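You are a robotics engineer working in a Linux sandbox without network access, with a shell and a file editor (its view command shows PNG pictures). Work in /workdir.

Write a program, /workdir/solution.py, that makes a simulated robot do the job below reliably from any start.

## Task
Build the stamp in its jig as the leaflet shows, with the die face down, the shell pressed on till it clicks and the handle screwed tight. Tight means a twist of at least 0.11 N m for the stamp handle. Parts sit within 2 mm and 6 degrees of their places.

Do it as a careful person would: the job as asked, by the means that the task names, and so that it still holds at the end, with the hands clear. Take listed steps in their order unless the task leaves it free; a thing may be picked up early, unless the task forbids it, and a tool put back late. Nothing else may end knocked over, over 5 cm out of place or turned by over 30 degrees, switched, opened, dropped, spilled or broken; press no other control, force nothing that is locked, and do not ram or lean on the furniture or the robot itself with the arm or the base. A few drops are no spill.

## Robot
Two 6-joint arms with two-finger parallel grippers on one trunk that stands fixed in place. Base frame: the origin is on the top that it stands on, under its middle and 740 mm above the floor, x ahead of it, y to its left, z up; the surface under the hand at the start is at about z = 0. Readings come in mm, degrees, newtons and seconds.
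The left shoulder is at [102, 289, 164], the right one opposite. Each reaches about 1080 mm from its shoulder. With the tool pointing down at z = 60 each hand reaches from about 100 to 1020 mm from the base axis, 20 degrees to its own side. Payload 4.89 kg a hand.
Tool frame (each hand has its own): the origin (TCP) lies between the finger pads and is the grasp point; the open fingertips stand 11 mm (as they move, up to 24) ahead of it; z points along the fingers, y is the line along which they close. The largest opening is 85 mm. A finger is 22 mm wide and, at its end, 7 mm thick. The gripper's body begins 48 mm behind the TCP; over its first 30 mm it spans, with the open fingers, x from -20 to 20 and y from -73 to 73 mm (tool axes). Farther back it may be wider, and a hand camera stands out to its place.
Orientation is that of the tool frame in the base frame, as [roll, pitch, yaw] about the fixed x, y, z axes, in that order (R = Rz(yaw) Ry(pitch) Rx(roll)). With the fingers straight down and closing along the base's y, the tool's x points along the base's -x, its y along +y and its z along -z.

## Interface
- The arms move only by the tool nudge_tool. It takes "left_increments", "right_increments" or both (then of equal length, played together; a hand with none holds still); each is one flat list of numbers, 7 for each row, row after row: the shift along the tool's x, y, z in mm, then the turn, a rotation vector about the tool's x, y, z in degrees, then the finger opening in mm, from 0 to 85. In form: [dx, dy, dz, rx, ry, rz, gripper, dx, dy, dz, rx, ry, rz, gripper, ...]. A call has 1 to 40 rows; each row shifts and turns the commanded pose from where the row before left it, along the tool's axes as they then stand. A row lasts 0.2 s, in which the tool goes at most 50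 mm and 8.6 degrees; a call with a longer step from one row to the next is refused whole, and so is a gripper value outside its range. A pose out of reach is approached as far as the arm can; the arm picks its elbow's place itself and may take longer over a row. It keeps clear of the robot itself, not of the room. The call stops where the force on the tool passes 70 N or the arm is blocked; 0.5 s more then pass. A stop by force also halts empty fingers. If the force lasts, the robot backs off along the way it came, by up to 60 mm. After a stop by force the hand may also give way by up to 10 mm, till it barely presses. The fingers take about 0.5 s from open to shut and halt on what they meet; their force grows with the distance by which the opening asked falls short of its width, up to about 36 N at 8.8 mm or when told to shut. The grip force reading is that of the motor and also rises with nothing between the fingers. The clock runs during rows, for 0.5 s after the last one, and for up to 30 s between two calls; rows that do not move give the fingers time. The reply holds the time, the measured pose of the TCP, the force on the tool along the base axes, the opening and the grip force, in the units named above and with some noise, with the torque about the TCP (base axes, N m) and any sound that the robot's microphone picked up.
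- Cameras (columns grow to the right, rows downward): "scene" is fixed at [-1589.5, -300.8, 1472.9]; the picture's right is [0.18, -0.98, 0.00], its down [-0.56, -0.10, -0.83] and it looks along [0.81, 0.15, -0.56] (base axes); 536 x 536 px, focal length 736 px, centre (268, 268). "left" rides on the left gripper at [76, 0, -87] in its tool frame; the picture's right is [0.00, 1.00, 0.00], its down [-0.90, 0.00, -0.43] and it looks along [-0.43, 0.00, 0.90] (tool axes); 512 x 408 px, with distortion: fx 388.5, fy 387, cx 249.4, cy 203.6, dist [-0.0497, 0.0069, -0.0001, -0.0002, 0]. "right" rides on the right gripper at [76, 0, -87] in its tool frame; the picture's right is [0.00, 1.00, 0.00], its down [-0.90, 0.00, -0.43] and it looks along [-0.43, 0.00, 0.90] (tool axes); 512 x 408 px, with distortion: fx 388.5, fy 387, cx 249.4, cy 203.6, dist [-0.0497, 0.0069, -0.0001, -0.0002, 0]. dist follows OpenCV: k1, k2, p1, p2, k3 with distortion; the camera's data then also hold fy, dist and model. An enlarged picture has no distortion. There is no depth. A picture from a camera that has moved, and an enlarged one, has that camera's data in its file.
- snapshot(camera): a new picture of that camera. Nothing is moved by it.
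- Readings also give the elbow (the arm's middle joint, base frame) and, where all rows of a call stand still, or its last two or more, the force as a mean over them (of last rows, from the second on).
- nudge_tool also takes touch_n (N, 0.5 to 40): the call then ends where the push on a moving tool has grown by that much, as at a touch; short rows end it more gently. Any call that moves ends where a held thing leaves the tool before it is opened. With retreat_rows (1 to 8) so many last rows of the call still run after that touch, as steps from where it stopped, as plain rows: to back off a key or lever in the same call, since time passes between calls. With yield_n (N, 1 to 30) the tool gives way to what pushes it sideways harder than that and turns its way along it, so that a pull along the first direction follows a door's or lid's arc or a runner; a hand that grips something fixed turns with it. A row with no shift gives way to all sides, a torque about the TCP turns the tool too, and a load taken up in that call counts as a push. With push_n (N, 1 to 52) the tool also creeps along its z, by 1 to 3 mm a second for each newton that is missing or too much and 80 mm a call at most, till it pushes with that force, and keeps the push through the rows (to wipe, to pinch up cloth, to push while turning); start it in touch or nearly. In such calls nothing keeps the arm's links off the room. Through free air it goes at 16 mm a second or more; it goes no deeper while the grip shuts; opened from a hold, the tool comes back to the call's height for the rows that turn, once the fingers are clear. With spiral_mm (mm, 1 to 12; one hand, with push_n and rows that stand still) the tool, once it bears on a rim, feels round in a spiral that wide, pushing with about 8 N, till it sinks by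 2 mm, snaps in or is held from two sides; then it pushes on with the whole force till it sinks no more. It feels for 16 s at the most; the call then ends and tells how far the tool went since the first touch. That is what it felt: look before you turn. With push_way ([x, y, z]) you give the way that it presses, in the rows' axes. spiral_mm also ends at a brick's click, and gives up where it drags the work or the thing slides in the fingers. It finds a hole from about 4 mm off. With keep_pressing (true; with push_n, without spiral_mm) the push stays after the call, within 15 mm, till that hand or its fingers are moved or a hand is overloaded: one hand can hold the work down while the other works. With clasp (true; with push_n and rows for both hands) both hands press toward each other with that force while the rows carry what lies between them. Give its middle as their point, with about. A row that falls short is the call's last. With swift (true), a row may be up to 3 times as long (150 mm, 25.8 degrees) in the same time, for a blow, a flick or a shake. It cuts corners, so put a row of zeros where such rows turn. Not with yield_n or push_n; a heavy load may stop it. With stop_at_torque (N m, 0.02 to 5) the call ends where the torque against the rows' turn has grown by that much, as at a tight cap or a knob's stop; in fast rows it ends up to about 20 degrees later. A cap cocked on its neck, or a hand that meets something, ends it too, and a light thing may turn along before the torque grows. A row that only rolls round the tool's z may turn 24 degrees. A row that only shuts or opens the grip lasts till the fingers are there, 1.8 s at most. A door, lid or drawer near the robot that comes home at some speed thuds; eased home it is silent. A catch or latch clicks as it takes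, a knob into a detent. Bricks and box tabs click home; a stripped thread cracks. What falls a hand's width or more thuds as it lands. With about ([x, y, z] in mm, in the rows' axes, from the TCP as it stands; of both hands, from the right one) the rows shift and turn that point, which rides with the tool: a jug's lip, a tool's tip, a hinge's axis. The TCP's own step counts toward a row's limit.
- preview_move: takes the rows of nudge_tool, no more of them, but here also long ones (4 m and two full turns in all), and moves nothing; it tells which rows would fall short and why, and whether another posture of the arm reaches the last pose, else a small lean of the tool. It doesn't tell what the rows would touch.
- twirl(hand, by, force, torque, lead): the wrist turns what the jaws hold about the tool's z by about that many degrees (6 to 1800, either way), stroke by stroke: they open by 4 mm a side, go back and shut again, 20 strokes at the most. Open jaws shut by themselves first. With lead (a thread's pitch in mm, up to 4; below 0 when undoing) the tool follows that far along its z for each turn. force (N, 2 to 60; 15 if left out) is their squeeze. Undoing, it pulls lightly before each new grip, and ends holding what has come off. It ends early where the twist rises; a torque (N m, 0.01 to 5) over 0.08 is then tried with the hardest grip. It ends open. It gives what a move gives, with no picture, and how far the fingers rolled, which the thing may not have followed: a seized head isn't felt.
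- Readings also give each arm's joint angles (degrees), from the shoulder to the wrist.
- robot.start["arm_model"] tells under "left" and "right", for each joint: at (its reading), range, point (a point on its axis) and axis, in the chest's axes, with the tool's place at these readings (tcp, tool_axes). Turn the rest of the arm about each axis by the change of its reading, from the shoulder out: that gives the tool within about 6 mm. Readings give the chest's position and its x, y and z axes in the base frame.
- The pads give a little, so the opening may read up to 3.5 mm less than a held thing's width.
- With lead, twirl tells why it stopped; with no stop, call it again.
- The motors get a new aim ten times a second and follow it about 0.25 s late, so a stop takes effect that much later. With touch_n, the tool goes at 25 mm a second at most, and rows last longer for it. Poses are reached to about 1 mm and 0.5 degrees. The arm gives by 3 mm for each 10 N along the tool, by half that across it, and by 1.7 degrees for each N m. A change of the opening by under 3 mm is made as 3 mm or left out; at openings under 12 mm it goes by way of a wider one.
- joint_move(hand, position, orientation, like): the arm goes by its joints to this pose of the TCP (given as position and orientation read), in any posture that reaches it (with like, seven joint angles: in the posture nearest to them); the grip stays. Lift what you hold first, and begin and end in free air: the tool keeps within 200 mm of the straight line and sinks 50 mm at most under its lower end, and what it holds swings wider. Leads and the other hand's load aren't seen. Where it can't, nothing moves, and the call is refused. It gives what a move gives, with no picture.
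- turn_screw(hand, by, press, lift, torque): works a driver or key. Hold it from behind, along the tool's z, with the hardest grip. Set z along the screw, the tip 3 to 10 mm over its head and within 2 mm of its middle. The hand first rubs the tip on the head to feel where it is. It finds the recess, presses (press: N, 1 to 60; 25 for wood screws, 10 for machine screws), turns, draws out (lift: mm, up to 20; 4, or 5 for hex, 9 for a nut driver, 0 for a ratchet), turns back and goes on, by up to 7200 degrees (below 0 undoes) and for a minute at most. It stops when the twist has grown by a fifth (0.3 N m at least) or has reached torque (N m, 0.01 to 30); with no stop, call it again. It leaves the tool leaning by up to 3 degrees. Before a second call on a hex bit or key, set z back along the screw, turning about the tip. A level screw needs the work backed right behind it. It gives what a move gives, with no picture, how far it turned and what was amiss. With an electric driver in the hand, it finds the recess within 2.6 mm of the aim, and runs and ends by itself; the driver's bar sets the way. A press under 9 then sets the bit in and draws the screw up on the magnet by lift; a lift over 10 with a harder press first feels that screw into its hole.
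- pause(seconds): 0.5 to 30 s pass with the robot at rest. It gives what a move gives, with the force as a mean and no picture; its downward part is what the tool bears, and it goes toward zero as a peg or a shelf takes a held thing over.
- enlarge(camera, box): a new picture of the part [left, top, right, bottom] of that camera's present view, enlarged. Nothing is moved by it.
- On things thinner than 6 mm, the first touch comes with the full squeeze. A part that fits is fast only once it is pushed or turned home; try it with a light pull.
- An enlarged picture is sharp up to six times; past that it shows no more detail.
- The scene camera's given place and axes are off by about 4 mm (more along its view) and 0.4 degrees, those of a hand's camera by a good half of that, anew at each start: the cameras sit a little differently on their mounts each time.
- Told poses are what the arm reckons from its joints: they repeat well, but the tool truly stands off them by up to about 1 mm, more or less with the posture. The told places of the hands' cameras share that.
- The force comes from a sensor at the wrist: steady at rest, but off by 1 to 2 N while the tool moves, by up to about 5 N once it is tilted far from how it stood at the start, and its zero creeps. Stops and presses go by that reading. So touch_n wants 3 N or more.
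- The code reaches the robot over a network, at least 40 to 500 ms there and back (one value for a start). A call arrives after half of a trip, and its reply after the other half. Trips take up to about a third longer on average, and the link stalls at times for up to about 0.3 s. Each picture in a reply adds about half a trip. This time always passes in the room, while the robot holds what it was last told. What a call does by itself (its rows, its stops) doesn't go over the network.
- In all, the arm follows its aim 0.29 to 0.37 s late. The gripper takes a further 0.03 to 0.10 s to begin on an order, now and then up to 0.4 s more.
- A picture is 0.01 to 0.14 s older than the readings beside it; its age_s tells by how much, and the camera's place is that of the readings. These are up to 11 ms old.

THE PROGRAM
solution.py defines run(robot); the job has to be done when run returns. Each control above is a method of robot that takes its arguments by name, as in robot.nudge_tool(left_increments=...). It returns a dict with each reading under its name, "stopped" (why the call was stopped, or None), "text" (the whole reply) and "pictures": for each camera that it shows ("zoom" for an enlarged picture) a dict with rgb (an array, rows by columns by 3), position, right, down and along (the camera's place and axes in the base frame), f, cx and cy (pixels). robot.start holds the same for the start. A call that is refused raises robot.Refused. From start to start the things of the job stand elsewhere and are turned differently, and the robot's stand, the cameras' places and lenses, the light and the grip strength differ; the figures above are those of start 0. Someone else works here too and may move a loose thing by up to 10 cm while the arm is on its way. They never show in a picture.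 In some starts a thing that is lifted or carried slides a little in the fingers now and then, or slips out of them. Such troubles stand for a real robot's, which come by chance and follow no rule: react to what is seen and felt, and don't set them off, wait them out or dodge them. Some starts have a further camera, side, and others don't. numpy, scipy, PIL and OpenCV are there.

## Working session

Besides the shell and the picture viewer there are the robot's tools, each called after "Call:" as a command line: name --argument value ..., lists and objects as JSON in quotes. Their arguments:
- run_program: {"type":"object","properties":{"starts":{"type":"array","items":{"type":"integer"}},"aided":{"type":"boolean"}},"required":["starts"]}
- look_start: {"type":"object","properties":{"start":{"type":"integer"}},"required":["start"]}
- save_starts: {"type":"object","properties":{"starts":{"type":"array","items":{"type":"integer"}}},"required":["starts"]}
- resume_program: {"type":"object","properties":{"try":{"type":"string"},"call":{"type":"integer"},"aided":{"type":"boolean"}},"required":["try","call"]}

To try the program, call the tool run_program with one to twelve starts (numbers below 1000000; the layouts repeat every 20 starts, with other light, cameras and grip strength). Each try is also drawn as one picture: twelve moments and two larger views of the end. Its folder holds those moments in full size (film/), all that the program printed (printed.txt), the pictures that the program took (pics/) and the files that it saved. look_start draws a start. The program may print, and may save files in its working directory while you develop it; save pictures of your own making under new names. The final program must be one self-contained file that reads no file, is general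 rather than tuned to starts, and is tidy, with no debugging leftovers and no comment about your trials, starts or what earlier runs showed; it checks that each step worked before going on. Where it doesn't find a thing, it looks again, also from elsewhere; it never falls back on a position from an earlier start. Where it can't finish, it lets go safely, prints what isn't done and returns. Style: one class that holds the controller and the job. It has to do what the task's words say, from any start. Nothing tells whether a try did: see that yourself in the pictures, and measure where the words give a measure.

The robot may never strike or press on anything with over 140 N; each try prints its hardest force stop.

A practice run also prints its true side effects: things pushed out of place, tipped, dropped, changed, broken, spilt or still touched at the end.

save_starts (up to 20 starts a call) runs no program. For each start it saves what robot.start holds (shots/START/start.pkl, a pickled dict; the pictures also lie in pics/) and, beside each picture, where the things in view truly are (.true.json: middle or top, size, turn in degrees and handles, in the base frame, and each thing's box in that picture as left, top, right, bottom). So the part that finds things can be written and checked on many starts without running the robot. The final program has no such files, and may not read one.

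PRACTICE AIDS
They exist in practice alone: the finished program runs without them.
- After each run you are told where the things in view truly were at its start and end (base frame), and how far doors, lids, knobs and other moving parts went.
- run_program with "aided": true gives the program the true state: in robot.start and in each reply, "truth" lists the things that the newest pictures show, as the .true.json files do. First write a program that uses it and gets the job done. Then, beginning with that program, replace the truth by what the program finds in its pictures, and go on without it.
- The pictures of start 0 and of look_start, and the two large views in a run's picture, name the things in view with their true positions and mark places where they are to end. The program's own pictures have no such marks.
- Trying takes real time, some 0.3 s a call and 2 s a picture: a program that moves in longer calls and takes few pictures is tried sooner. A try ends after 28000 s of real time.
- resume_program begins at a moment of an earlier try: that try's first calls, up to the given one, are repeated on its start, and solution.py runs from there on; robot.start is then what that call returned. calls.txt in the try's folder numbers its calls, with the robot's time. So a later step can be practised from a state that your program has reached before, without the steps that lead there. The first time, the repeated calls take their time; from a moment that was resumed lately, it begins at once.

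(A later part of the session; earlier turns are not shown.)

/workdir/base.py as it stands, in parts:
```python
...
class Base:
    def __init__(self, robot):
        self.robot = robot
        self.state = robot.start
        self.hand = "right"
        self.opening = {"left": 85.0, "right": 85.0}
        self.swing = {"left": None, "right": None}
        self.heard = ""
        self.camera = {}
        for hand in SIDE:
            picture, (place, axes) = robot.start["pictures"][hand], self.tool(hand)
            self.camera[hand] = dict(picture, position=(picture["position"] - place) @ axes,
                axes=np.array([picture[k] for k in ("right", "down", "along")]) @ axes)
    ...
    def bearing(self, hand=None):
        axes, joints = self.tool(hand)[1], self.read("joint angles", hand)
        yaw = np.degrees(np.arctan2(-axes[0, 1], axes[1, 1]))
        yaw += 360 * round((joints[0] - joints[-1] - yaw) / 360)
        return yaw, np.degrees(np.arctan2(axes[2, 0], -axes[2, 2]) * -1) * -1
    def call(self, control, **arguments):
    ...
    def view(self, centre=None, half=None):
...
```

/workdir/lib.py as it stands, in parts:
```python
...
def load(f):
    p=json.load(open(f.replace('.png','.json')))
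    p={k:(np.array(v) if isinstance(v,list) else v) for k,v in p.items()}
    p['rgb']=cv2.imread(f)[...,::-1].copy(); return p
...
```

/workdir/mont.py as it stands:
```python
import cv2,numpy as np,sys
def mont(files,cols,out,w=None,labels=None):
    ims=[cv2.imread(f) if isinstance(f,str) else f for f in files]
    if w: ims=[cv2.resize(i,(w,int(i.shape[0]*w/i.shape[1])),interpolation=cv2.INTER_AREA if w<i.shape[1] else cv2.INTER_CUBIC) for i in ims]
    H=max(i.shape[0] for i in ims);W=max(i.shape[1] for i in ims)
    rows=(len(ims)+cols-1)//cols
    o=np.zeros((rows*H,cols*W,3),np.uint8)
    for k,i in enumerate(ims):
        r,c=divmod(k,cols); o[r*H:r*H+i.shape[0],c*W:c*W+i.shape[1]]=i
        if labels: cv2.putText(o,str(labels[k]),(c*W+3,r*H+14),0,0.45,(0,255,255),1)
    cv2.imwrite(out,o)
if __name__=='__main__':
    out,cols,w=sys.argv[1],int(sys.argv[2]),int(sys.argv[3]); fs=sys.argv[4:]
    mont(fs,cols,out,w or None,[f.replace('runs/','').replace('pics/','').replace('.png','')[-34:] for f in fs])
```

Call:
run_program --starts '[21,42]' --aided true

```text
start 21: the program crashed; ended at 13 s after 6 calls; force stops 0; side effects: none; picture: runs/014_start21/film.png
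truly, at the start (base frame, mm): stamp frame middle [431.0, 134.0, 8.0], turned -94.0 degrees; stamp die middle [114.0, 65.0, 5.0], turned -149.0 degrees; ink felt middle [346.0, 136.0, 5.0], turned -87.0 degrees; stamp shell middle [273.0, -138.0, 14.0], turned -166.0 degrees; stamp handle middle [463.0, 25.0, 14.0], turned -35.0 degrees; pack of photo paper middle [662.0, 557.0, 39.0], turned -93.0 degrees; pack of photo paper middle [660.0, 560.0, 13.0], turned -86.0 degrees; leaflet middle [630.0, 107.0, 133.0], turned -88.0 degrees
truly, at the end (base frame, mm): stamp frame middle [431.0, 134.0, 8.0], turned -94.0 degrees; stamp die middle [114.0, 65.0, 5.0], turned -149.0 degrees; ink felt middle [346.0, 136.0, 5.0], turned -87.0 degrees; stamp shell middle [273.0, -138.0, 14.0], turned -166.0 degrees; stamp handle middle [463.0, 25.0, 14.0], turned -35.0 degrees
(np.float64(-0.14194524334202593), np.float64(24.80003322841039))
Traceback (most recent call last):
  File "solution.py", line 22, in run
    b.move((302,y,359,0,-25)); keep('survey',b.view())
    ~~~~~~^^^^^^^^^^^^^^^^^^^
  File "/workdir/base.py", line 59, in move
    return self.play(self.rows(stops, hand, step) + [[0] * 6 + [self.opening[hand]]] * rest, hand)
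           ~~~~~~~~~^^^^^^^^^^^^^^^^^^^^^^^^^^^^^^^^^^^^^^^^^^^^^^^^^^^^^^^^^^^^^^^^^^^^^^^^^^^^^^
  File "/workdir/base.py", line 53, in play
    self.call("nudge_tool", **{hand + "_increments": np.ravel(rows[first:first + 40]).tolist()}, **options)
    ~~~~~~~~~^^^^^^^^^^^^^^^^^^^^^^^^^^^^^^^^^^^^^^^^^^^^^^^^^^^^^^^^^^^^^^^^^^^^^^^^^^^^^^^^^^^^^^^^^^^^^^
  File "/workdir/base.py", line 36, in call
    self.state = getattr(self.robot, control)(**arguments)
                 ~~~~~~~~~~~~~~~~~~~~~~~~~~~~^^^^^^^^^^^^^
Refused: row 1 steps farther than a row can; nothing moved

start 42: the program crashed; ended at 11 s after 6 calls; force stops 0; side effects: none; picture: runs/014_start42/film.png
truly, at the start (base frame, mm): stamp frame middle [364.0, -183.0, 8.0], turned -37.0 degrees; stamp die middle [219.0, 137.0, 5.0], turned -94.0 degrees; ink felt middle [295.0, 175.0, 5.0], turned 61.0 degrees; stamp shell middle [206.0, 12.0, 14.0], turned -12.0 degrees; stamp handle middle [223.0, -155.0, 14.0], turned 115.0 degrees; leaflet middle [635.0, -71.0, 133.0], turned -86.0 degrees; box of label rolls middle [700.0, -550.0, 31.0], turned -97.0 degrees
truly, at the end (base frame, mm): stamp frame middle [364.0, -183.0, 8.0], turned -37.0 degrees; stamp die middle [219.0, 137.0, 5.0], turned -94.0 degrees; ink felt middle [295.0, 175.0, 5.0], turned 61.0 degrees; stamp shell middle [206.0, 12.0, 14.0], turned -12.0 degrees; stamp handle middle [223.0, -155.0, 14.0], turned 115.0 degrees; leaflet middle [635.0, -71.0, 133.0], turned -86.0 degrees
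(np.float64(-0.04241997759667286), np.float64(25.10003352272605))
Traceback (most recent call last):
  File "solution.py", line 22, in run
    b.move((302,y,359,0,-25)); keep('survey',b.view())
    ~~~~~~^^^^^^^^^^^^^^^^^^^
  File "/workdir/base.py", line 59, in move
    return self.play(self.rows(stops, hand, step) + [[0] * 6 + [self.opening[hand]]] * rest, hand)
           ~~~~~~~~~^^^^^^^^^^^^^^^^^^^^^^^^^^^^^^^^^^^^^^^^^^^^^^^^^^^^^^^^^^^^^^^^^^^^^^^^^^^^^^
  File "/workdir/base.py", line 53, in play
    self.call("nudge_tool", **{hand + "_increments": np.ravel(rows[first:first + 40]).tolist()}, **options)
    ~~~~~~~~~^^^^^^^^^^^^^^^^^^^^^^^^^^^^^^^^^^^^^^^^^^^^^^^^^^^^^^^^^^^^^^^^^^^^^^^^^^^^^^^^^^^^^^^^^^^^^^
  File "/workdir/base.py", line 36, in call
    self.state = getattr(self.robot, control)(**arguments)
                 ~~~~~~~~~~~~~~~~~~~~~~~~~~~~^^^^^^^^^^^^^
Refused: row 1 steps farther than a row can; nothing moved
```

```bash
cd /workdir && sed -i 's/np.degrees(np.arctan2(axes\[2, 0\], -axes\[2, 2\]) \* -1) \* -1/np.degrees(np.arctan2(-axes[2, 0], -axes[2, 2]))/' base.py && sed -i '/print(b.bearing())/d' solution.py
```

```text
(no output)
```

Call:
run_program --starts '[21,42,63,84,105,126,147,168,189,210]' --aided true

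```text
start 21: the program ran to its end; ended at 82 s after 43 calls; force stops 0; side effects: none; picture: runs/015_start21/film.png
truly, at the start (base frame, mm): stamp frame middle [431.0, 134.0, 8.0], turned -94.0 degrees; stamp die middle [114.0, 65.0, 5.0], turned -149.0 degrees; ink felt middle [346.0, 136.0, 5.0], turned -87.0 degrees; stamp shell middle [273.0, -138.0, 14.0], turned -166.0 degrees; stamp handle middle [463.0, 25.0, 14.0], turned -35.0 degrees; pack of photo paper middle [662.0, 557.0, 39.0], turned -93.0 degrees; pack of photo paper middle [660.0, 560.0, 13.0], turned -86.0 degrees; leaflet middle [630.0, 107.0, 133.0], turned -88.0 degrees
truly, at the end (base frame, mm): stamp frame middle [431.0, 134.0, 8.0], turned -94.0 degrees; stamp die middle [114.0, 65.0, 5.0], turned -149.0 degrees; ink felt middle [346.0, 136.0, 5.0], turned -87.0 degrees; stamp shell middle [273.0, -138.0, 14.0], turned -166.0 degrees; stamp handle middle [463.0, 25.0, 14.0], turned -35.0 degrees; leaflet middle [630.0, 107.0, 133.0], turned -88.0 degrees
jig [338.40264258   1.14313466  12.        ]

start 42: the program ran to its end; ended at 69 s after 43 calls; force stops 0; side effects: none; picture: runs/015_start42/film.png
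truly, at the start (base frame, mm): stamp frame middle [364.0, -183.0, 8.0], turned -37.0 degrees; stamp die middle [219.0, 137.0, 5.0], turned -94.0 degrees; ink felt middle [295.0, 175.0, 5.0], turned 61.0 degrees; stamp shell middle [206.0, 12.0, 14.0], turned -12.0 degrees; stamp handle middle [223.0, -155.0, 14.0], turned 115.0 degrees; leaflet middle [635.0, -71.0, 133.0], turned -86.0 degrees; box of label rolls middle [700.0, -550.0, 31.0], turned -97.0 degrees
truly, at the end (base frame, mm): stamp frame middle [364.0, -183.0, 8.0], turned -37.0 degrees; stamp die middle [219.0, 137.0, 5.0], turned -94.0 degrees; ink felt middle [295.0, 175.0, 5.0], turned 61.0 degrees; stamp shell middle [206.0, 12.0, 14.0], turned -12.0 degrees; stamp handle middle [223.0, -155.0, 14.0], turned 115.0 degrees; leaflet middle [635.0, -71.0, 133.0], turned -86.0 degrees
jig [337.76266233  -1.1791884   12.        ]

start 63: the program ran to its end; ended at 72 s after 40 calls; force stops 0; side effects: none; picture: runs/015_start63/film.png
truly, at the start (base frame, mm): stamp shell middle [45.0, -110.0, 14.0], turned -151.0 degrees; leaflet middle [544.0, -32.0, 133.0], turned -88.0 degrees; box of label rolls middle [600.0, -600.0, 31.0], turned -97.0 degrees
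truly, at the end (base frame, mm): stamp frame middle [211.0, -190.0, 8.0], turned 18.0 degrees; stamp die middle [274.0, 231.0, 5.0], turned 75.0 degrees; ink felt middle [354.0, -150.0, 5.0], turned -32.0 degrees; stamp shell middle [45.0, -110.0, 14.0], turned -151.0 degrees; leaflet middle [544.0, -32.0, 133.0], turned -88.0 degrees
jig [258.32342806 -54.85650986  12.        ]
no reach stamp handle [  72. -261.   14.]

start 84: the program ran to its end; ended at 77 s after 43 calls; force stops 0; side effects: none; picture: runs/015_start84/film.png
truly, at the start (base frame, mm): stamp frame middle [230.0, 94.0, 8.0], turned 131.0 degrees; stamp die middle [418.0, -46.0, 5.0], turned -133.0 degrees; ink felt middle [202.0, 210.0, 5.0], turned -12.0 degrees; stamp shell middle [222.0, -88.0, 14.0], turned -59.0 degrees; stamp handle middle [322.0, -245.0, 14.0], turned 172.0 degrees; box of label rolls middle [700.0, -500.0, 31.0], turned -97.0 degrees; leaflet middle [626.0, 32.0, 133.0], turned -86.0 degrees
truly, at the end (base frame, mm): stamp frame middle [230.0, 94.0, 8.0], turned 131.0 degrees; stamp die middle [418.0, -46.0, 5.0], turned -133.0 degrees; ink felt middle [202.0, 210.0, 5.0], turned -12.0 degrees; stamp shell middle [222.0, -88.0, 14.0], turned -59.0 degrees; stamp handle middle [322.0, -245.0, 14.0], turned 172.0 degrees; leaflet middle [626.0, 32.0, 133.0], turned -86.0 degrees
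jig [337.86814337  47.98937019  12.        ]

start 105: the program ran to its end; ended at 78 s after 43 calls; force stops 0; side effects: none; picture: runs/015_start105/film.png
truly, at the start (base frame, mm): stamp frame middle [128.0, 130.0, 8.0], turned -45.0 degrees; stamp die middle [174.0, 46.0, 5.0], turned -138.0 degrees; ink felt middle [336.0, 142.0, 5.0], turned 155.0 degrees; stamp shell middle [146.0, -47.0, 14.0], turned 97.0 degrees; stamp handle middle [325.0, -167.0, 14.0], turned 134.0 degrees; leaflet middle [607.0, -75.0, 133.0], turned -95.0 degrees; box of label rolls middle [650.0, -550.0, 31.0], turned -97.0 degrees; pack of photo paper middle [612.0, 557.0, 39.0], turned -93.0 degrees
truly, at the end (base frame, mm): stamp frame middle [128.0, 130.0, 8.0], turned -45.0 degrees; stamp die middle [174.0, 46.0, 5.0], turned -138.0 degrees; ink felt middle [336.0, 142.0, 5.0], turned 155.0 degrees; stamp shell middle [146.0, -47.0, 14.0], turned 97.0 degrees; stamp handle middle [325.0, -167.0, 14.0], turned 134.0 degrees; leaflet middle [607.0, -75.0, 133.0], turned -95.0 degrees
jig [288.25727646   1.00592024  12.        ]

start 126: the program ran to its end; ended at 71 s after 43 calls; force stops 0; side effects: none; picture: runs/015_start126/film.png
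truly, at the start (base frame, mm): stamp frame middle [270.0, -147.0, 8.0], turned 179.0 degrees; stamp die middle [377.0, 198.0, 5.0], turned -59.0 degrees; ink felt middle [131.0, 84.0, 5.0], turned -154.0 degrees; stamp shell middle [392.0, -59.0, 14.0], turned -168.0 degrees; stamp handle middle [380.0, -222.0, 14.0], turned 33.0 degrees; box of label rolls middle [650.0, -550.0, 31.0], turned -97.0 degrees; leaflet middle [592.0, -64.0, 133.0], turned -99.0 degrees
truly, at the end (base frame, mm): stamp frame middle [270.0, -147.0, 8.0], turned 179.0 degrees; stamp die middle [377.0, 198.0, 5.0], turned -59.0 degrees; ink felt middle [131.0, 84.0, 5.0], turned -154.0 degrees; stamp shell middle [392.0, -59.0, 14.0], turned -168.0 degrees; stamp handle middle [380.0, -222.0, 14.0], turned 33.0 degrees; leaflet middle [592.0, -64.0, 133.0], turned -99.0 degrees
jig [289.19477571   1.19623592  12.        ]

start 147: the program ran to its end; ended at 67 s after 43 calls; force stops 0; side effects: none; picture: runs/015_start147/film.png
truly, at the start (base frame, mm): stamp frame middle [293.0, -92.0, 8.0], turned -22.0 degrees; stamp die middle [313.0, 197.0, 5.0], turned -15.0 degrees; ink felt middle [437.0, 344.0, 5.0], turned 114.0 degrees; stamp shell middle [404.0, 208.0, 14.0], turned -130.0 degrees; stamp handle middle [362.0, -110.0, 14.0], turned 170.0 degrees; leaflet middle [633.0, 218.0, 133.0], turned -80.0 degrees; pack of photo paper middle [662.0, 657.0, 39.0], turned -93.0 degrees; pack of photo paper middle [660.0, 660.0, 13.0], turned -86.0 degrees
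truly, at the end (base frame, mm): stamp frame middle [290.0, -39.0, 8.0], turned -15.0 degrees; stamp die middle [313.0, 197.0, 5.0], turned -15.0 degrees; ink felt middle [437.0, 344.0, 5.0], turned 114.0 degrees; stamp shell middle [404.0, 208.0, 14.0], turned -130.0 degrees; stamp handle middle [362.0, -110.0, 14.0], turned 170.0 degrees; leaflet middle [633.0, 218.0, 133.0], turned -80.0 degrees
jig [339.19158387  98.82132055  12.        ]

start 168: the program ran to its end; ended at 84 s after 43 calls; force stops 0; side effects: none; picture: runs/015_start168/film.png
truly, at the start (base frame, mm): stamp frame middle [287.0, 76.0, 8.0], turned -22.0 degrees; stamp die middle [382.0, 69.0, 5.0], turned -30.0 degrees; ink felt middle [326.0, 143.0, 5.0], turned 154.0 degrees; stamp shell middle [466.0, 17.0, 14.0], turned 171.0 degrees; stamp handle middle [262.0, -160.0, 14.0], turned -12.0 degrees; leaflet middle [638.0, -168.0, 133.0], turned -90.0 degrees; pack of photo paper middle [662.0, 507.0, 39.0], turned -93.0 degrees; pack of photo paper middle [660.0, 510.0, 13.0], turned -86.0 degrees
truly, at the end (base frame, mm): stamp frame middle [287.0, 76.0, 8.0], turned -22.0 degrees; stamp die middle [382.0, 69.0, 5.0], turned -30.0 degrees; ink felt middle [326.0, 143.0, 5.0], turned 154.0 degrees; stamp shell middle [466.0, 17.0, 14.0], turned 171.0 degrees; stamp handle middle [262.0, -160.0, 14.0], turned -12.0 degrees; leaflet middle [638.0, -168.0, 133.0], turned -90.0 degrees
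jig [338.87236285 -50.94200361  12.        ]

start 189: the program ran to its end; ended at 70 s after 43 calls; force stops 0; side effects: none; picture: runs/015_start189/film.png
truly, at the start (base frame, mm): stamp frame middle [337.0, 129.0, 8.0], turned -83.0 degrees; stamp die middle [185.0, 45.0, 5.0], turned 167.0 degrees; ink felt middle [467.0, 110.0, 5.0], turned -78.0 degrees; stamp shell middle [370.0, -154.0, 14.0], turned -42.0 degrees; stamp handle middle [235.0, -47.0, 14.0], turned -82.0 degrees; leaflet middle [648.0, 33.0, 133.0], turned -90.0 degrees; pack of photo paper middle [662.0, 557.0, 39.0], turned -93.0 degrees; pack of photo paper middle [660.0, 560.0, 13.0], turned -86.0 degrees
truly, at the end (base frame, mm): stamp frame middle [337.0, 129.0, 8.0], turned -83.0 degrees; stamp die middle [185.0, 45.0, 5.0], turned 167.0 degrees; ink felt middle [467.0, 110.0, 5.0], turned -78.0 degrees; stamp shell middle [370.0, -154.0, 14.0], turned -42.0 degrees; stamp handle middle [235.0, -47.0, 14.0], turned -82.0 degrees; leaflet middle [648.0, 33.0, 133.0], turned -90.0 degrees
jig [336.37690342  -2.16681607  12.        ]

start 210: the program ran to its end; ended at 81 s after 43 calls; force stops 0; side effects: none; picture: runs/015_start210/film.png
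truly, at the start (base frame, mm): stamp frame middle [312.0, -225.0, 8.0], turned -56.0 degrees; stamp die middle [472.0, 160.0, 5.0], turned 12.0 degrees; ink felt middle [220.0, 219.0, 5.0], turned 6.0 degrees; stamp shell middle [221.0, -193.0, 14.0], turned 121.0 degrees; stamp handle middle [395.0, -274.0, 14.0], turned -30.0 degrees; leaflet middle [605.0, -134.0, 133.0], turned -85.0 degrees; box of label rolls middle [700.0, -650.0, 31.0], turned -97.0 degrees
truly, at the end (base frame, mm): stamp frame middle [312.0, -225.0, 8.0], turned -56.0 degrees; stamp die middle [472.0, 160.0, 5.0], turned 12.0 degrees; ink felt middle [220.0, 219.0, 5.0], turned 6.0 degrees; stamp shell middle [221.0, -193.0, 14.0], turned 121.0 degrees; stamp handle middle [395.0, -274.0, 14.0], turned -30.0 degrees; leaflet middle [605.0, -134.0, 133.0], turned -85.0 degrees
jig [339.34688722 -97.98919406  12.        ]
```

```bash
cd /workdir && cat > ds.py <<'E'
import pickle,glob,numpy as np,cv2
from mont import mont
def dataset(pat='runs/015_*'):
    for d in sorted(glob.glob(pat)):
        for tag,v,T in pickle.load(open(d+'/data.pkl','rb')): yield d.split('start')[-1],tag,v,T
if __name__=='__main__':
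    D=list(dataset())
    J=[(s,v['rgb'][...,::-1]) for s,t,v,T in D if t=='jig']
    mont([j[1] for j in J],8,'pics/m1.png',245,[j[0] for j in J])
    J=[(s,v['rgb'][...,::-1]) for s,t,v,T in D if t=='survey'][1::5]+[(s,v['rgb'][...,::-1]) for s,t,v,T in D if t=='stamp die']
    mont([j[1] for j in J],5,'pics/m2.png',380,[j[0] for j in J])
E
python ds.py
```

```text
(no output)
```

View /workdir/pics/m1.png

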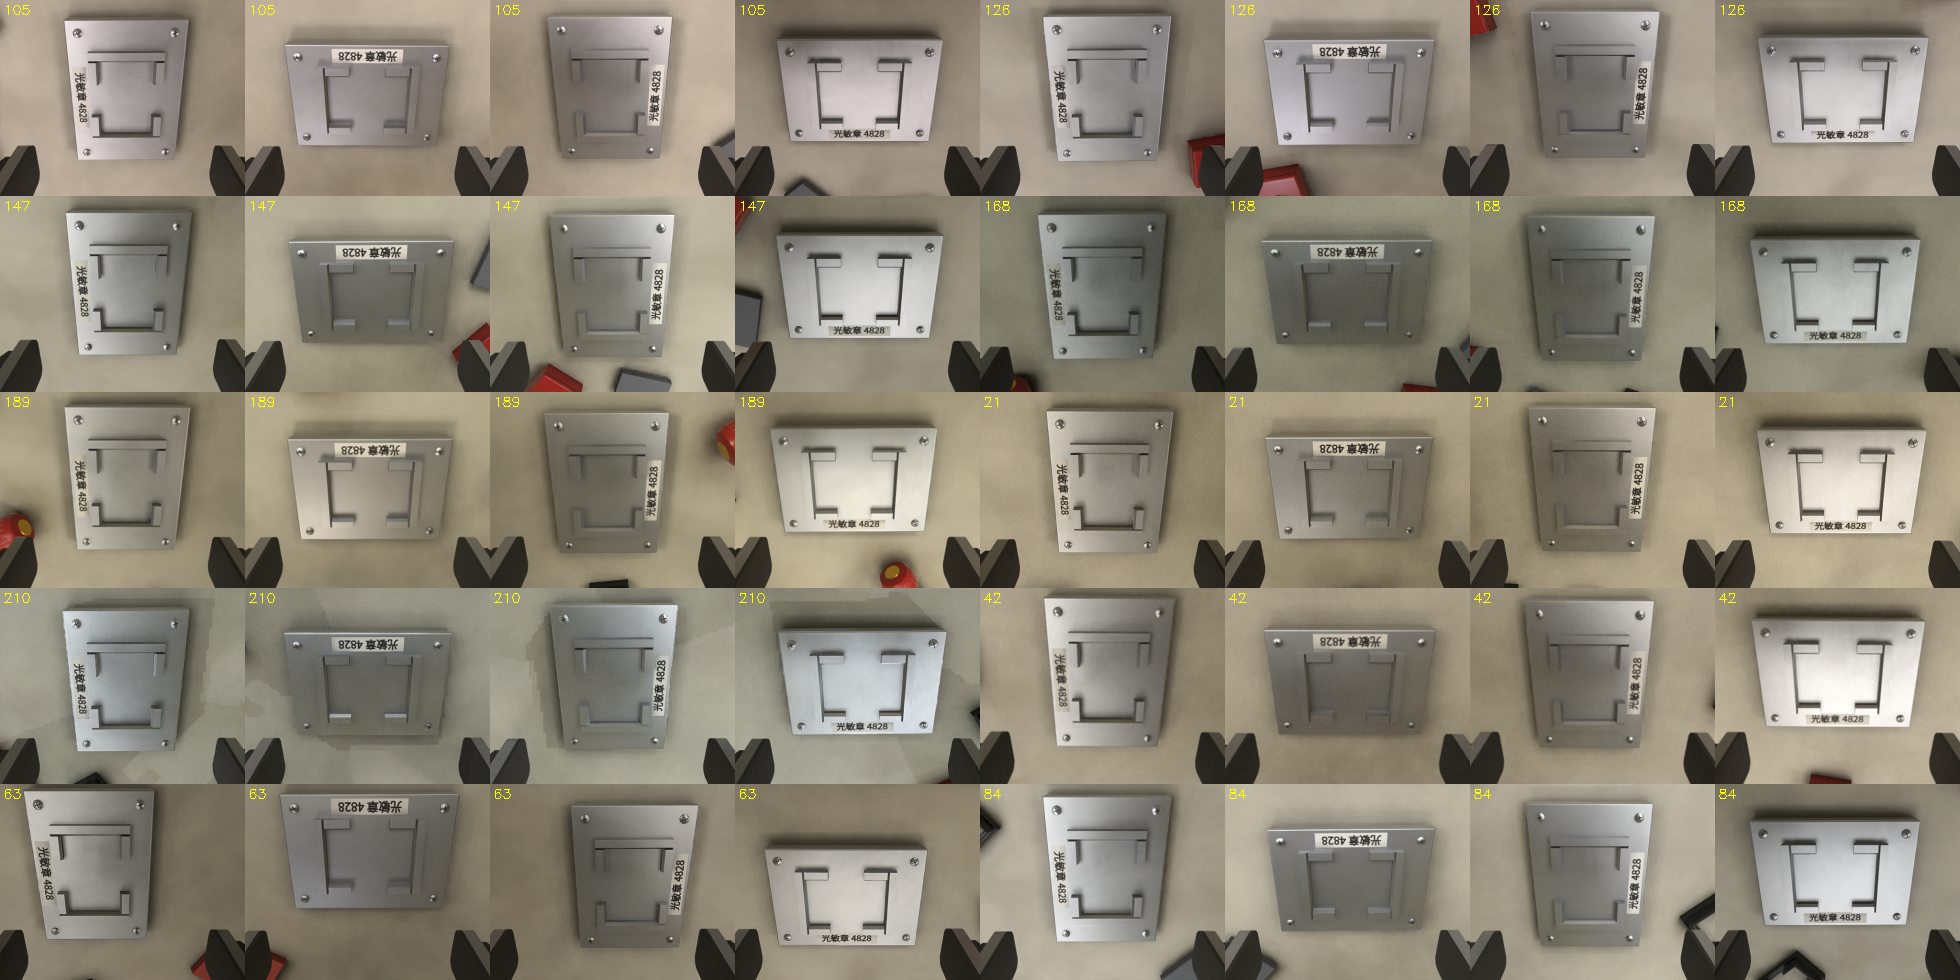

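View /workdir/pics/m2.png

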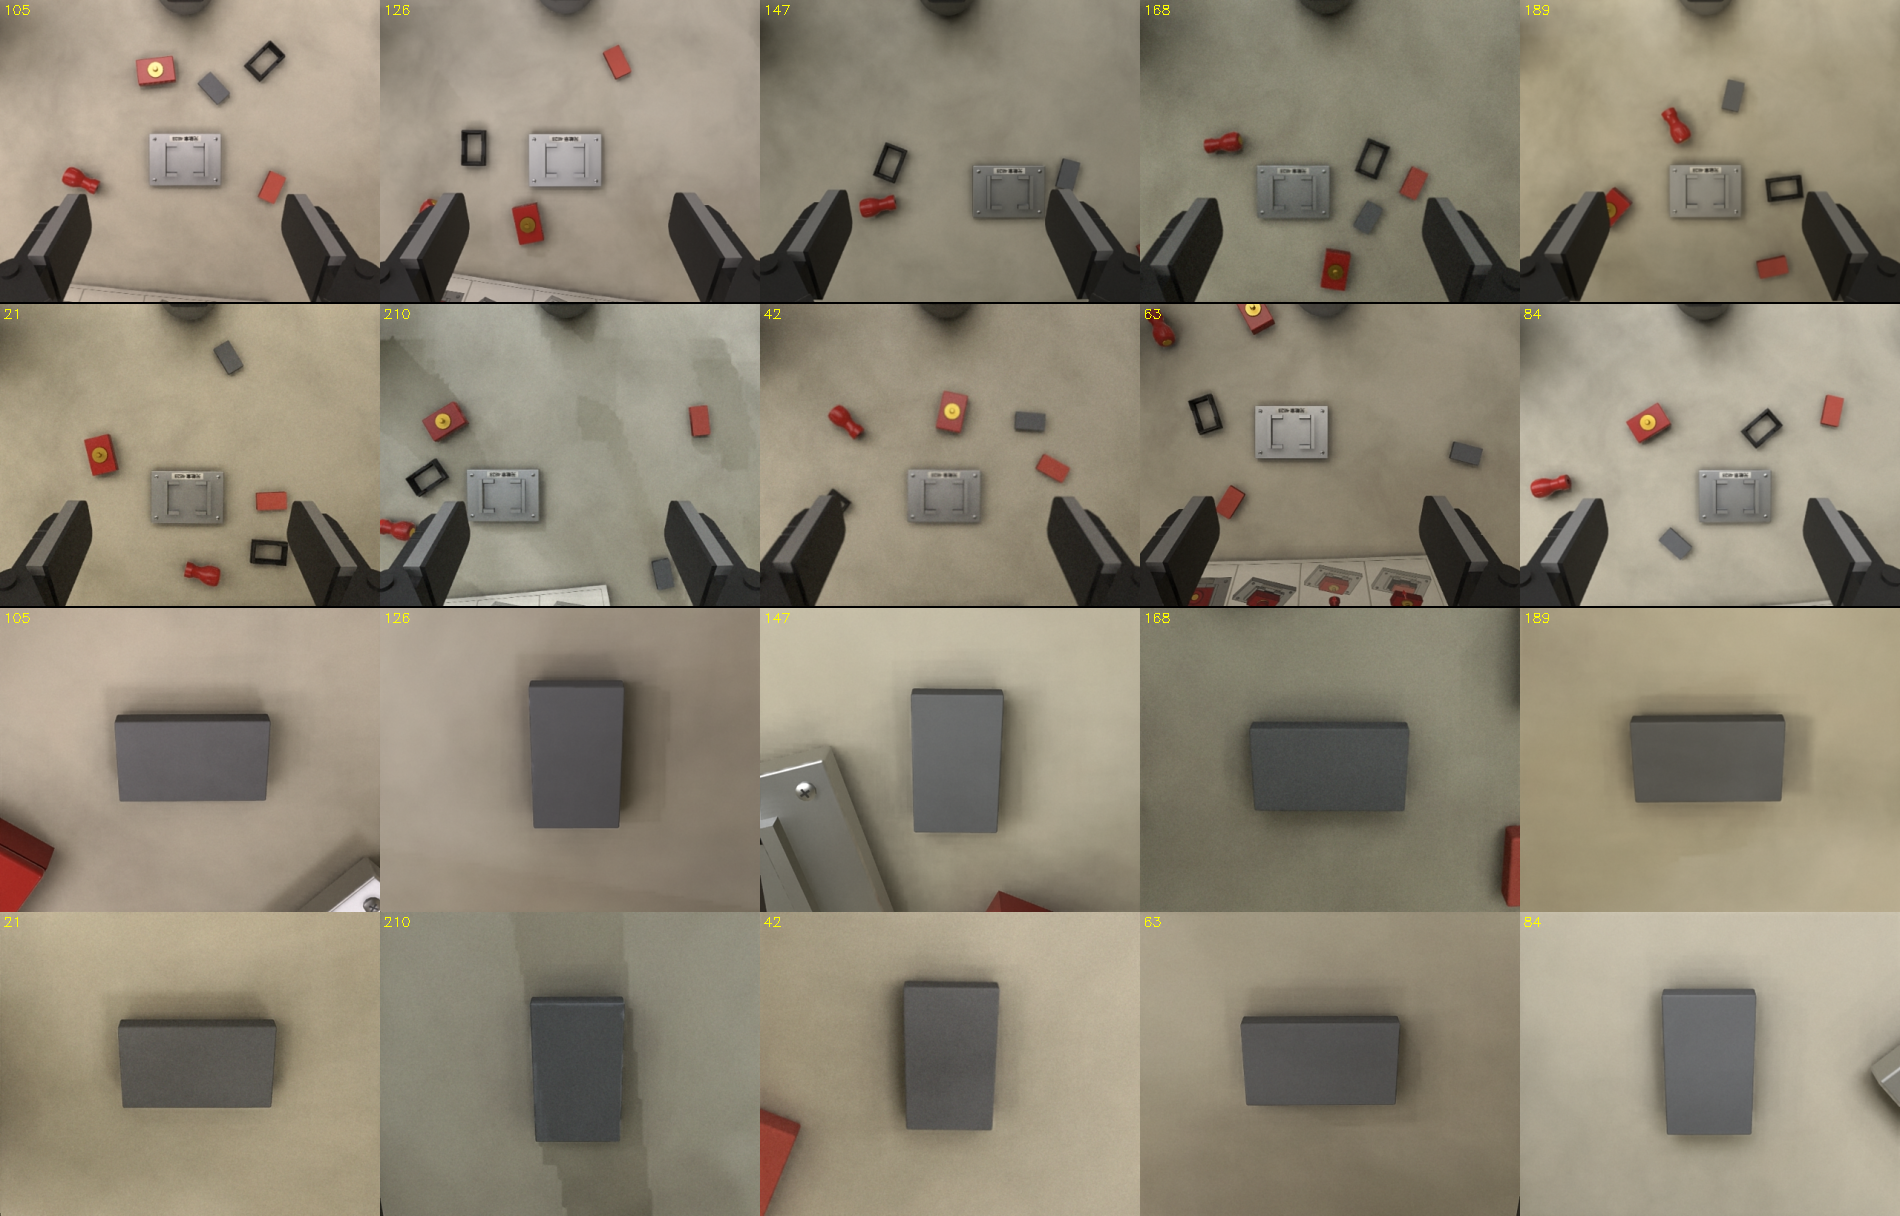

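```bash
cd /workdir && cat > vis.py <<'E'
import cv2
import numpy as np
from scipy.ndimage import gaussian_filter1d
from scipy.spatial.transform import Rotation
from scipy.stats import qmc
from itertools import product
X,Y,Z=np.eye(3)
def turn(axis, degrees): return Rotation.from_euler(axis, degrees, degrees=True).as_matrix()
def block(x, y, z):
    return np.array(list(product(x, y, z)), float)
def corners(solid):
    return [solid * (a, b, 1) for a in (1, -1) for b in (1, -1)]
def ring(radius, z):
    a = np.linspace(0, 2 * np.pi, 25)
    return np.c_[radius * np.cos(a), radius * np.sin(a), np.full(25, z)]
def lathe(*profile):
    return [np.r_[ring(*a), ring(*b)] for a, b in zip(profile, profile[1:])]
def slab(l,w,z0,z1): return block((-l/2,l/2),(-w/2,w/2),(z0,z1))
def path(z,*xy): return np.array([(*p,z) for p in xy],float)
MODELS={
 'jig':dict(cue='edge',solids=[],lines=corners(path(11.7,(0,41.7),(57.7,41.7),(57.7,0)))
    +corners(path(18,(31.3,0),(31.3,26.5),(36.4,26.5),(36.4,0)))+corners(path(18,(29.4,21.4),(13.2,21.4),(13.2,26.5),(29.4,26.5)))
    +corners(ring(3.6,12.3)[::2]+(49.2,33.1,0))),
 'frame':dict(cue='black',solids=corners(block((24.4,29),(0,19),(0,7.3)))+corners(block((0,29),(14.4,19),(0,7.3)))
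    +corners(block((22.15,25),(0,15),(0,3)))+corners(block((0,25),(12.15,15),(0,3)))
    +corners(block((24.4,27.1),(0,17.1),(7,15.5)))+corners(block((11.1,27.1),(14.4,17.1),(7,15.5))),lines=[]),
 'die':dict(cue='grey',solids=[slab(48,28,3,10)],lines=[]),
 'felt':dict(cue='red',solids=[slab(48,28,0,9)],lines=[]),
 'shell':dict(cue='red',solids=[slab(60,40,0,17.6)],lines=[ring(12,19.7)]),
 'handle':dict(cue='red',solids=lathe((12,0),(12,9),(8.5,15),(9.3,25),(15,38),(15,49),(11,55)),lines=[]),
}
SPREAD=qmc.Sobol(6,seed=0).random(4096)*2-1
def project(view, points):
    local = (points - view["position"]) @ view["axes"].T
    flat = local[..., :2] / local[..., 2:]
    if "dist" in view:
        square = np.minimum((flat ** 2).sum(-1, keepdims=True), 2)
        flat = flat * (1 + view["dist"][0] * square + view["dist"][1] * square ** 2)
    return flat * (view["f"], view.get("fy", view["f"])) + (view["cx"], view["cy"])
def sample(image, pixels):
    return cv2.remap(image, pixels.astype(np.float32), None, cv2.INTER_LINEAR, borderMode=cv2.BORDER_REPLICATE)
def cover(view, solids):
    mask = np.zeros(view["rgb"].shape[:2], np.float32)
    for solid in solids:
        cv2.fillConvexPoly(mask, cv2.convexHull(np.int32(project(view, solid) * 16)), 1, shift=4)
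    return mask
def tip(w): return np.sqrt(57**2-(w/2-6)**2)-33
def fingers(view):
    w=view['width']; t=tip(w); place,axes=view['tool']
    parts=[block((-12,12),(w/2-1,w/2+9),(t+1,t-38)),np.r_[block((-15,15),(w/2+2,w/2+14),(t-14,t-50)),block((-20,20),(w/2,w/2+36),(t-42,t-55))]]
    return [p*(1,s,1)@axes.T+place for p in parts for s in (1,-1)]
def outline(view, model, place, axes, hidden):
    solids = [s @ axes.T + place for s in model["solids"]]
    lines = [s @ axes.T + place for s in model["lines"]]
    hulls = [s[cv2.convexHull(np.float32(project(view, s)), returnPoints=False)[:, 0]] for s in solids]
    lines = [np.r_[h, h[:1]] for h in hulls] + lines
    points, ahead, rim = [], [], []
    for index, line in enumerate(lines):
        for a, b in zip(line, line[1:]):
            count = int(np.linalg.norm(b - a) / 2) + 1
            points += [a + (b - a) * (i + 0.5) / count for i in range(count)]
            ahead += [b - a] * count
            rim += [index < len(hulls)] * count
    points, rim = np.array(points), np.array(rim)
    pixels = project(view, points)
    along = project(view, points + 0.01 * np.array(ahead)) - pixels
    normals = along[:, ::-1] * (1, -1) / (np.linalg.norm(along, axis=1, keepdims=True) + 1e-9)
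    seen = sample(hidden, pixels[None])[0] == 0
    seen &= ~rim | (sample(cover(view, solids), (pixels + 2 * normals)[None])[0] < 0.5)
    return points[seen], pixels[seen], normals[seen], rim[seen]
def cue(view,name):
    L=np.log(view['rgb'].astype(np.float32)+10)
    if name=='red': return (L[...,0]-L[...,1:].mean(-1))/0.3
    if name=='black': return -L.mean(-1)/0.3
    if name=='grey': return (L[...,2]-L[...,:2].mean(-1)-0.3*L.mean(-1))/0.08
    return L.mean(-1)/0.08
def freedom(shifts=(),turns=()):
    return np.array([np.r_[s,0,0,0] for s in shifts]+[np.r_[0,0,0,np.radians(t)] for t in turns])
def fit(view, name, place, axes, ways, screens=(), dbg=None):
    model=MODELS[name]; image=cue(view,model['cue'])
    hidden=cover(view,fingers(view)+list(screens)); hidden[[0,1,-2,-1]]=1; hidden[:,[0,1,-2,-1]]=1
    place=np.array(place,float)
    scale=view['f']/np.linalg.norm(place-view['position'])
    for size,blur in ((1,1.0),(.35,.6),(.12,.4),(.05,.3)):
        points,pixels,normals,rim=outline(view,model,place,axes,hidden)
        if len(points)<12: return place,axes,0
        moves=ways[:,None,:3]+np.cross(ways[:,None,3:],points-place)
        slopes=((project(view,points+0.01*moves)-pixels)*normals).sum(-1)*100
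        trials=SPREAD[:,:len(ways)]*size
        shifts=np.rint(2*trials@slopes).astype(int)
        span=np.abs(shifts).max()+int(6*scale)+4
        profile=sample(image,pixels[:,None]+np.arange(-span,span+1)[:,None]/2*normals[:,None])
        sigma=2*max(blur*scale,0.8)
        step=-gaussian_filter1d(profile,sigma,order=1)*sigma*2.5
        step=np.where(rim[:,None],np.maximum(step,0),np.abs(step))
        step/=np.maximum(step.max(1,keepdims=True),1)
        scores=step[np.arange(len(step)),shifts+span].mean(1)
        weights=np.exp((scores-scores.max())/0.005)
        twist=(weights@trials/weights.sum())@ways
        place,axes=place+twist[:3],Rotation.from_rotvec(twist[3:]).as_matrix()@axes
    if dbg is not None: dbg.update(points=points,pixels=pixels,normals=normals,step=step,span=span,scale=scale)
    return place,axes,float(scores.max())
def draw(view,name,place,axes,text=''):
    im=view['rgb'][...,::-1].copy(); hidden=cover(view,fingers(view))
    im[cv2.Canny(np.uint8(hidden*255),50,100)>0]=(255,0,255)
    for u in outline(view,MODELS[name],place,axes,hidden)[1]: cv2.circle(im,tuple(np.int32(u*16)),16,(0,255,0),-1,cv2.LINE_AA,4)
    cv2.putText(im,text,(3,im.shape[0]-6),0,.55,(0,255,255),2)
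    return im
E
cat > t1.py <<'E'
from vis import *; from ds import *; import time
np.set_printoptions(precision=2,suppress=True,linewidth=200)
D=list(dataset()); ims=[]; CAL={}
for s in sorted({d[0] for d in D}):
    V=[v for n,t,v,T in D if n==s and t=='jig']
    J=V[0]['tool'][0].copy(); J[2]=0
    if s=='63': J[0]=240
    e=np.zeros(3); t0=time.time(); R=turn('z',90)
    for it in range(2):
        A=[];b=[];sc=[];yaw=[]
        for v in V:
            w=dict(v,position=v['position']+v['tool'][1]@e)
            ways=freedom([X*8,Y*8,Z*4],[Z*3]) if it==0 else freedom([X*2,Y*2,Z*3],[Z*1])
            p,Q,q=fit(w,'jig',J,R,ways)
            A.append(np.c_[np.eye(3)[:,:2],-v['tool'][1]]); b.append(p); sc.append(q); yaw.append(np.degrees(np.arctan2(Q[1,0],Q[0,0])))
            if it==1 and s in('168','42','21'): ims.append(draw(w,'jig',p,Q,s))
        A=np.vstack(A);b=np.concatenate(b); x=np.linalg.lstsq(A,b,rcond=None)[0]
        J[:2]=x[:2]; e+=x[2:]
        print(s,J,e,'res',(b-A@x).reshape(-1,3).T.ravel(),np.array(sc),np.array(yaw))
    CAL[s]=(J,e)
print(time.time()-t0)
pickle.dump(CAL,open('cal.pkl','wb'))
mont(ims,4,'pics/m1.png',490)
E
python t1.py
```

```text
105 [290.47   0.11   0.  ] [ 0.99 -0.39 -4.14] res [-0.04 -0.13  0.15  0.01 -0.21  0.23 -0.07  0.05 -0.31  0.01  0.61 -0.32] [0.71 0.69 0.68 0.69] [89.93 89.85 90.04 89.84]
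105 [290.44   0.1    0.  ] [ 0.98 -0.39 -4.19] res [-0.03 -0.16  0.19 -0.   -0.23  0.26 -0.07  0.04 -0.41  0.09  0.64 -0.32] [0.72 0.7  0.69 0.7 ] [89.9  89.83 90.06 89.88]
126 [290.03  -0.28   0.  ] [-2.22 -2.38  0.47] res [-0.2   0.07  0.05  0.08 -0.08  0.2  -0.07 -0.05 -0.2  -0.3   0.71 -0.21] [0.68 0.67 0.63 0.69] [89.92 90.08 89.99 90.  ]
126 [290.01  -0.28   0.  ] [-2.23 -2.39  0.47] res [-0.2   0.07  0.07  0.07 -0.08  0.21 -0.07 -0.06 -0.19 -0.27  0.68 -0.22] [0.7  0.69 0.65 0.71] [89.9  90.1  90.   90.01]
147 [340.98  99.47   0.  ] [ 0.69 -1.84 -2.7 ] res [ 0.3  -0.34  0.51 -0.46  0.05  0.12 -0.08 -0.09 -0.41  1.35  0.45 -1.38] [0.65 0.57 0.68 0.68] [89.9  90.19 90.17 90.04]
147 [341.05  99.45   0.  ] [ 0.68 -1.83 -2.8 ] res [ 0.23 -0.28  0.42 -0.37  0.03  0.12 -0.07 -0.08 -0.39  0.87  0.56 -1.03] [0.67 0.64 0.69 0.68] [89.96 90.22 90.15 90.01]
168 [339.26 -50.19   0.  ] [1.   1.04 1.72] res [ 0.41 -0.23  0.21 -0.39 -0.03  0.01 -0.19  0.2  -0.36  0.61  0.76 -1.02] [0.69 0.66 0.67 0.71] [90.09 90.13 90.18 90.16]
168 [339.3  -50.21   0.  ] [0.92 1.03 1.84] res [ 0.35 -0.24  0.18 -0.29 -0.09  0.03 -0.14  0.2  -0.47  0.61  0.69 -0.82] [0.71 0.66 0.67 0.71] [90.11 90.14 90.17 90.14]
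189 [340.03  -0.16   0.  ] [ 0.66  0.59 -3.62] res [ 0.01 -0.08 -0.01  0.08 -0.28  0.19 -0.13  0.21 -0.23 -0.24  0.77 -0.3 ] [0.7  0.72 0.68 0.72] [89.94 89.95 90.04 89.95]
189 [340.05  -0.19   0.  ] [ 0.69  0.61 -3.7 ] res [-0.    0.   -0.08  0.08 -0.22  0.14 -0.14  0.22 -0.14 -0.52  0.88 -0.22] [0.72 0.73 0.68 0.73] [89.9  90.04 90.06 89.97]
21 [341.02   0.18   0.  ] [ 0.   -1.66 -1.28] res [ 0.08 -0.15  0.16 -0.08 -0.15  0.15 -0.07  0.07 -0.32  0.02  0.7  -0.4 ] [0.68 0.69 0.68 0.68] [89.85 89.89 90.06 89.88]
21 [341.     0.19   0.  ] [ 0.01 -1.67 -1.31] res [ 0.09 -0.15  0.17 -0.1  -0.13  0.14 -0.07  0.06 -0.27  0.11  0.67 -0.5 ] [0.71 0.7  0.7  0.7 ] [89.87 89.89 90.03 89.94]
210 [340.09 -99.52   0.  ] [ 1.33 -1.69 -0.26] res [ 0.05 -0.08  0.12 -0.09  0.05 -0.01  0.04 -0.08 -0.07  0.11  0.42 -0.46] [0.63 0.63 0.64 0.66] [90.1  90.05 90.03 90.25]
210 [340.06 -99.57   0.  ] [ 1.37 -1.69 -0.28] res [ 0.07 -0.15  0.13 -0.05 -0.06  0.04  0.03 -0.02 -0.28  0.26  0.52 -0.49] [0.65 0.65 0.66 0.68] [90.11 90.05 90.03 90.21]
42 [341.    -0.47   0.  ] [-3.75 -0.68  2.07] res [ 0.1  -0.2   0.3  -0.2  -0.05  0.15 -0.05 -0.05 -0.27  0.81  0.46 -1.  ] [0.7  0.65 0.68 0.68] [89.72 89.81 89.95 89.61]
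42 [341.02  -0.47   0.  ] [-3.79 -0.68  2.1 ] res [ 0.07 -0.22  0.27 -0.12 -0.1   0.15  0.   -0.05 -0.36  0.84  0.46 -0.93] [0.71 0.65 0.69 0.69] [89.77 89.83 89.93 89.59]
63 [240.07 -50.19   0.  ] [-1.88  3.66  0.03] res [-0.01 -0.02  0.13 -0.1  -0.18  0.29 -0.26  0.15 -0.24  0.22  0.45 -0.43] [0.69 0.69 0.66 0.71] [89.92 90.05 90.   89.99]
63 [240.03 -50.19   0.  ] [-1.87  3.66  0.  ] res [ 0.02 -0.02  0.17 -0.17 -0.16  0.3  -0.3   0.15 -0.23  0.25  0.52 -0.54] [0.7  0.7  0.68 0.71] [89.91 90.03 89.99 90.02]
84 [340.43  50.27   0.  ] [-0.39 -0.06 -1.21] res [ 0.17 -0.23  0.34 -0.28 -0.1   0.21 -0.15  0.05 -0.47  0.67  0.74 -0.94] [0.65 0.72 0.66 0.68] [89.88 89.96 90.14 89.97]
84 [340.46  50.28   0.  ] [-0.47 -0.07 -1.1 ] res [ 0.12 -0.21  0.31 -0.22 -0.1   0.2  -0.11  0.01 -0.39  0.56  0.65 -0.82] [0.69 0.72 0.67 0.68] [89.94 89.97 90.13 89.99]
1.5608673095703125
```

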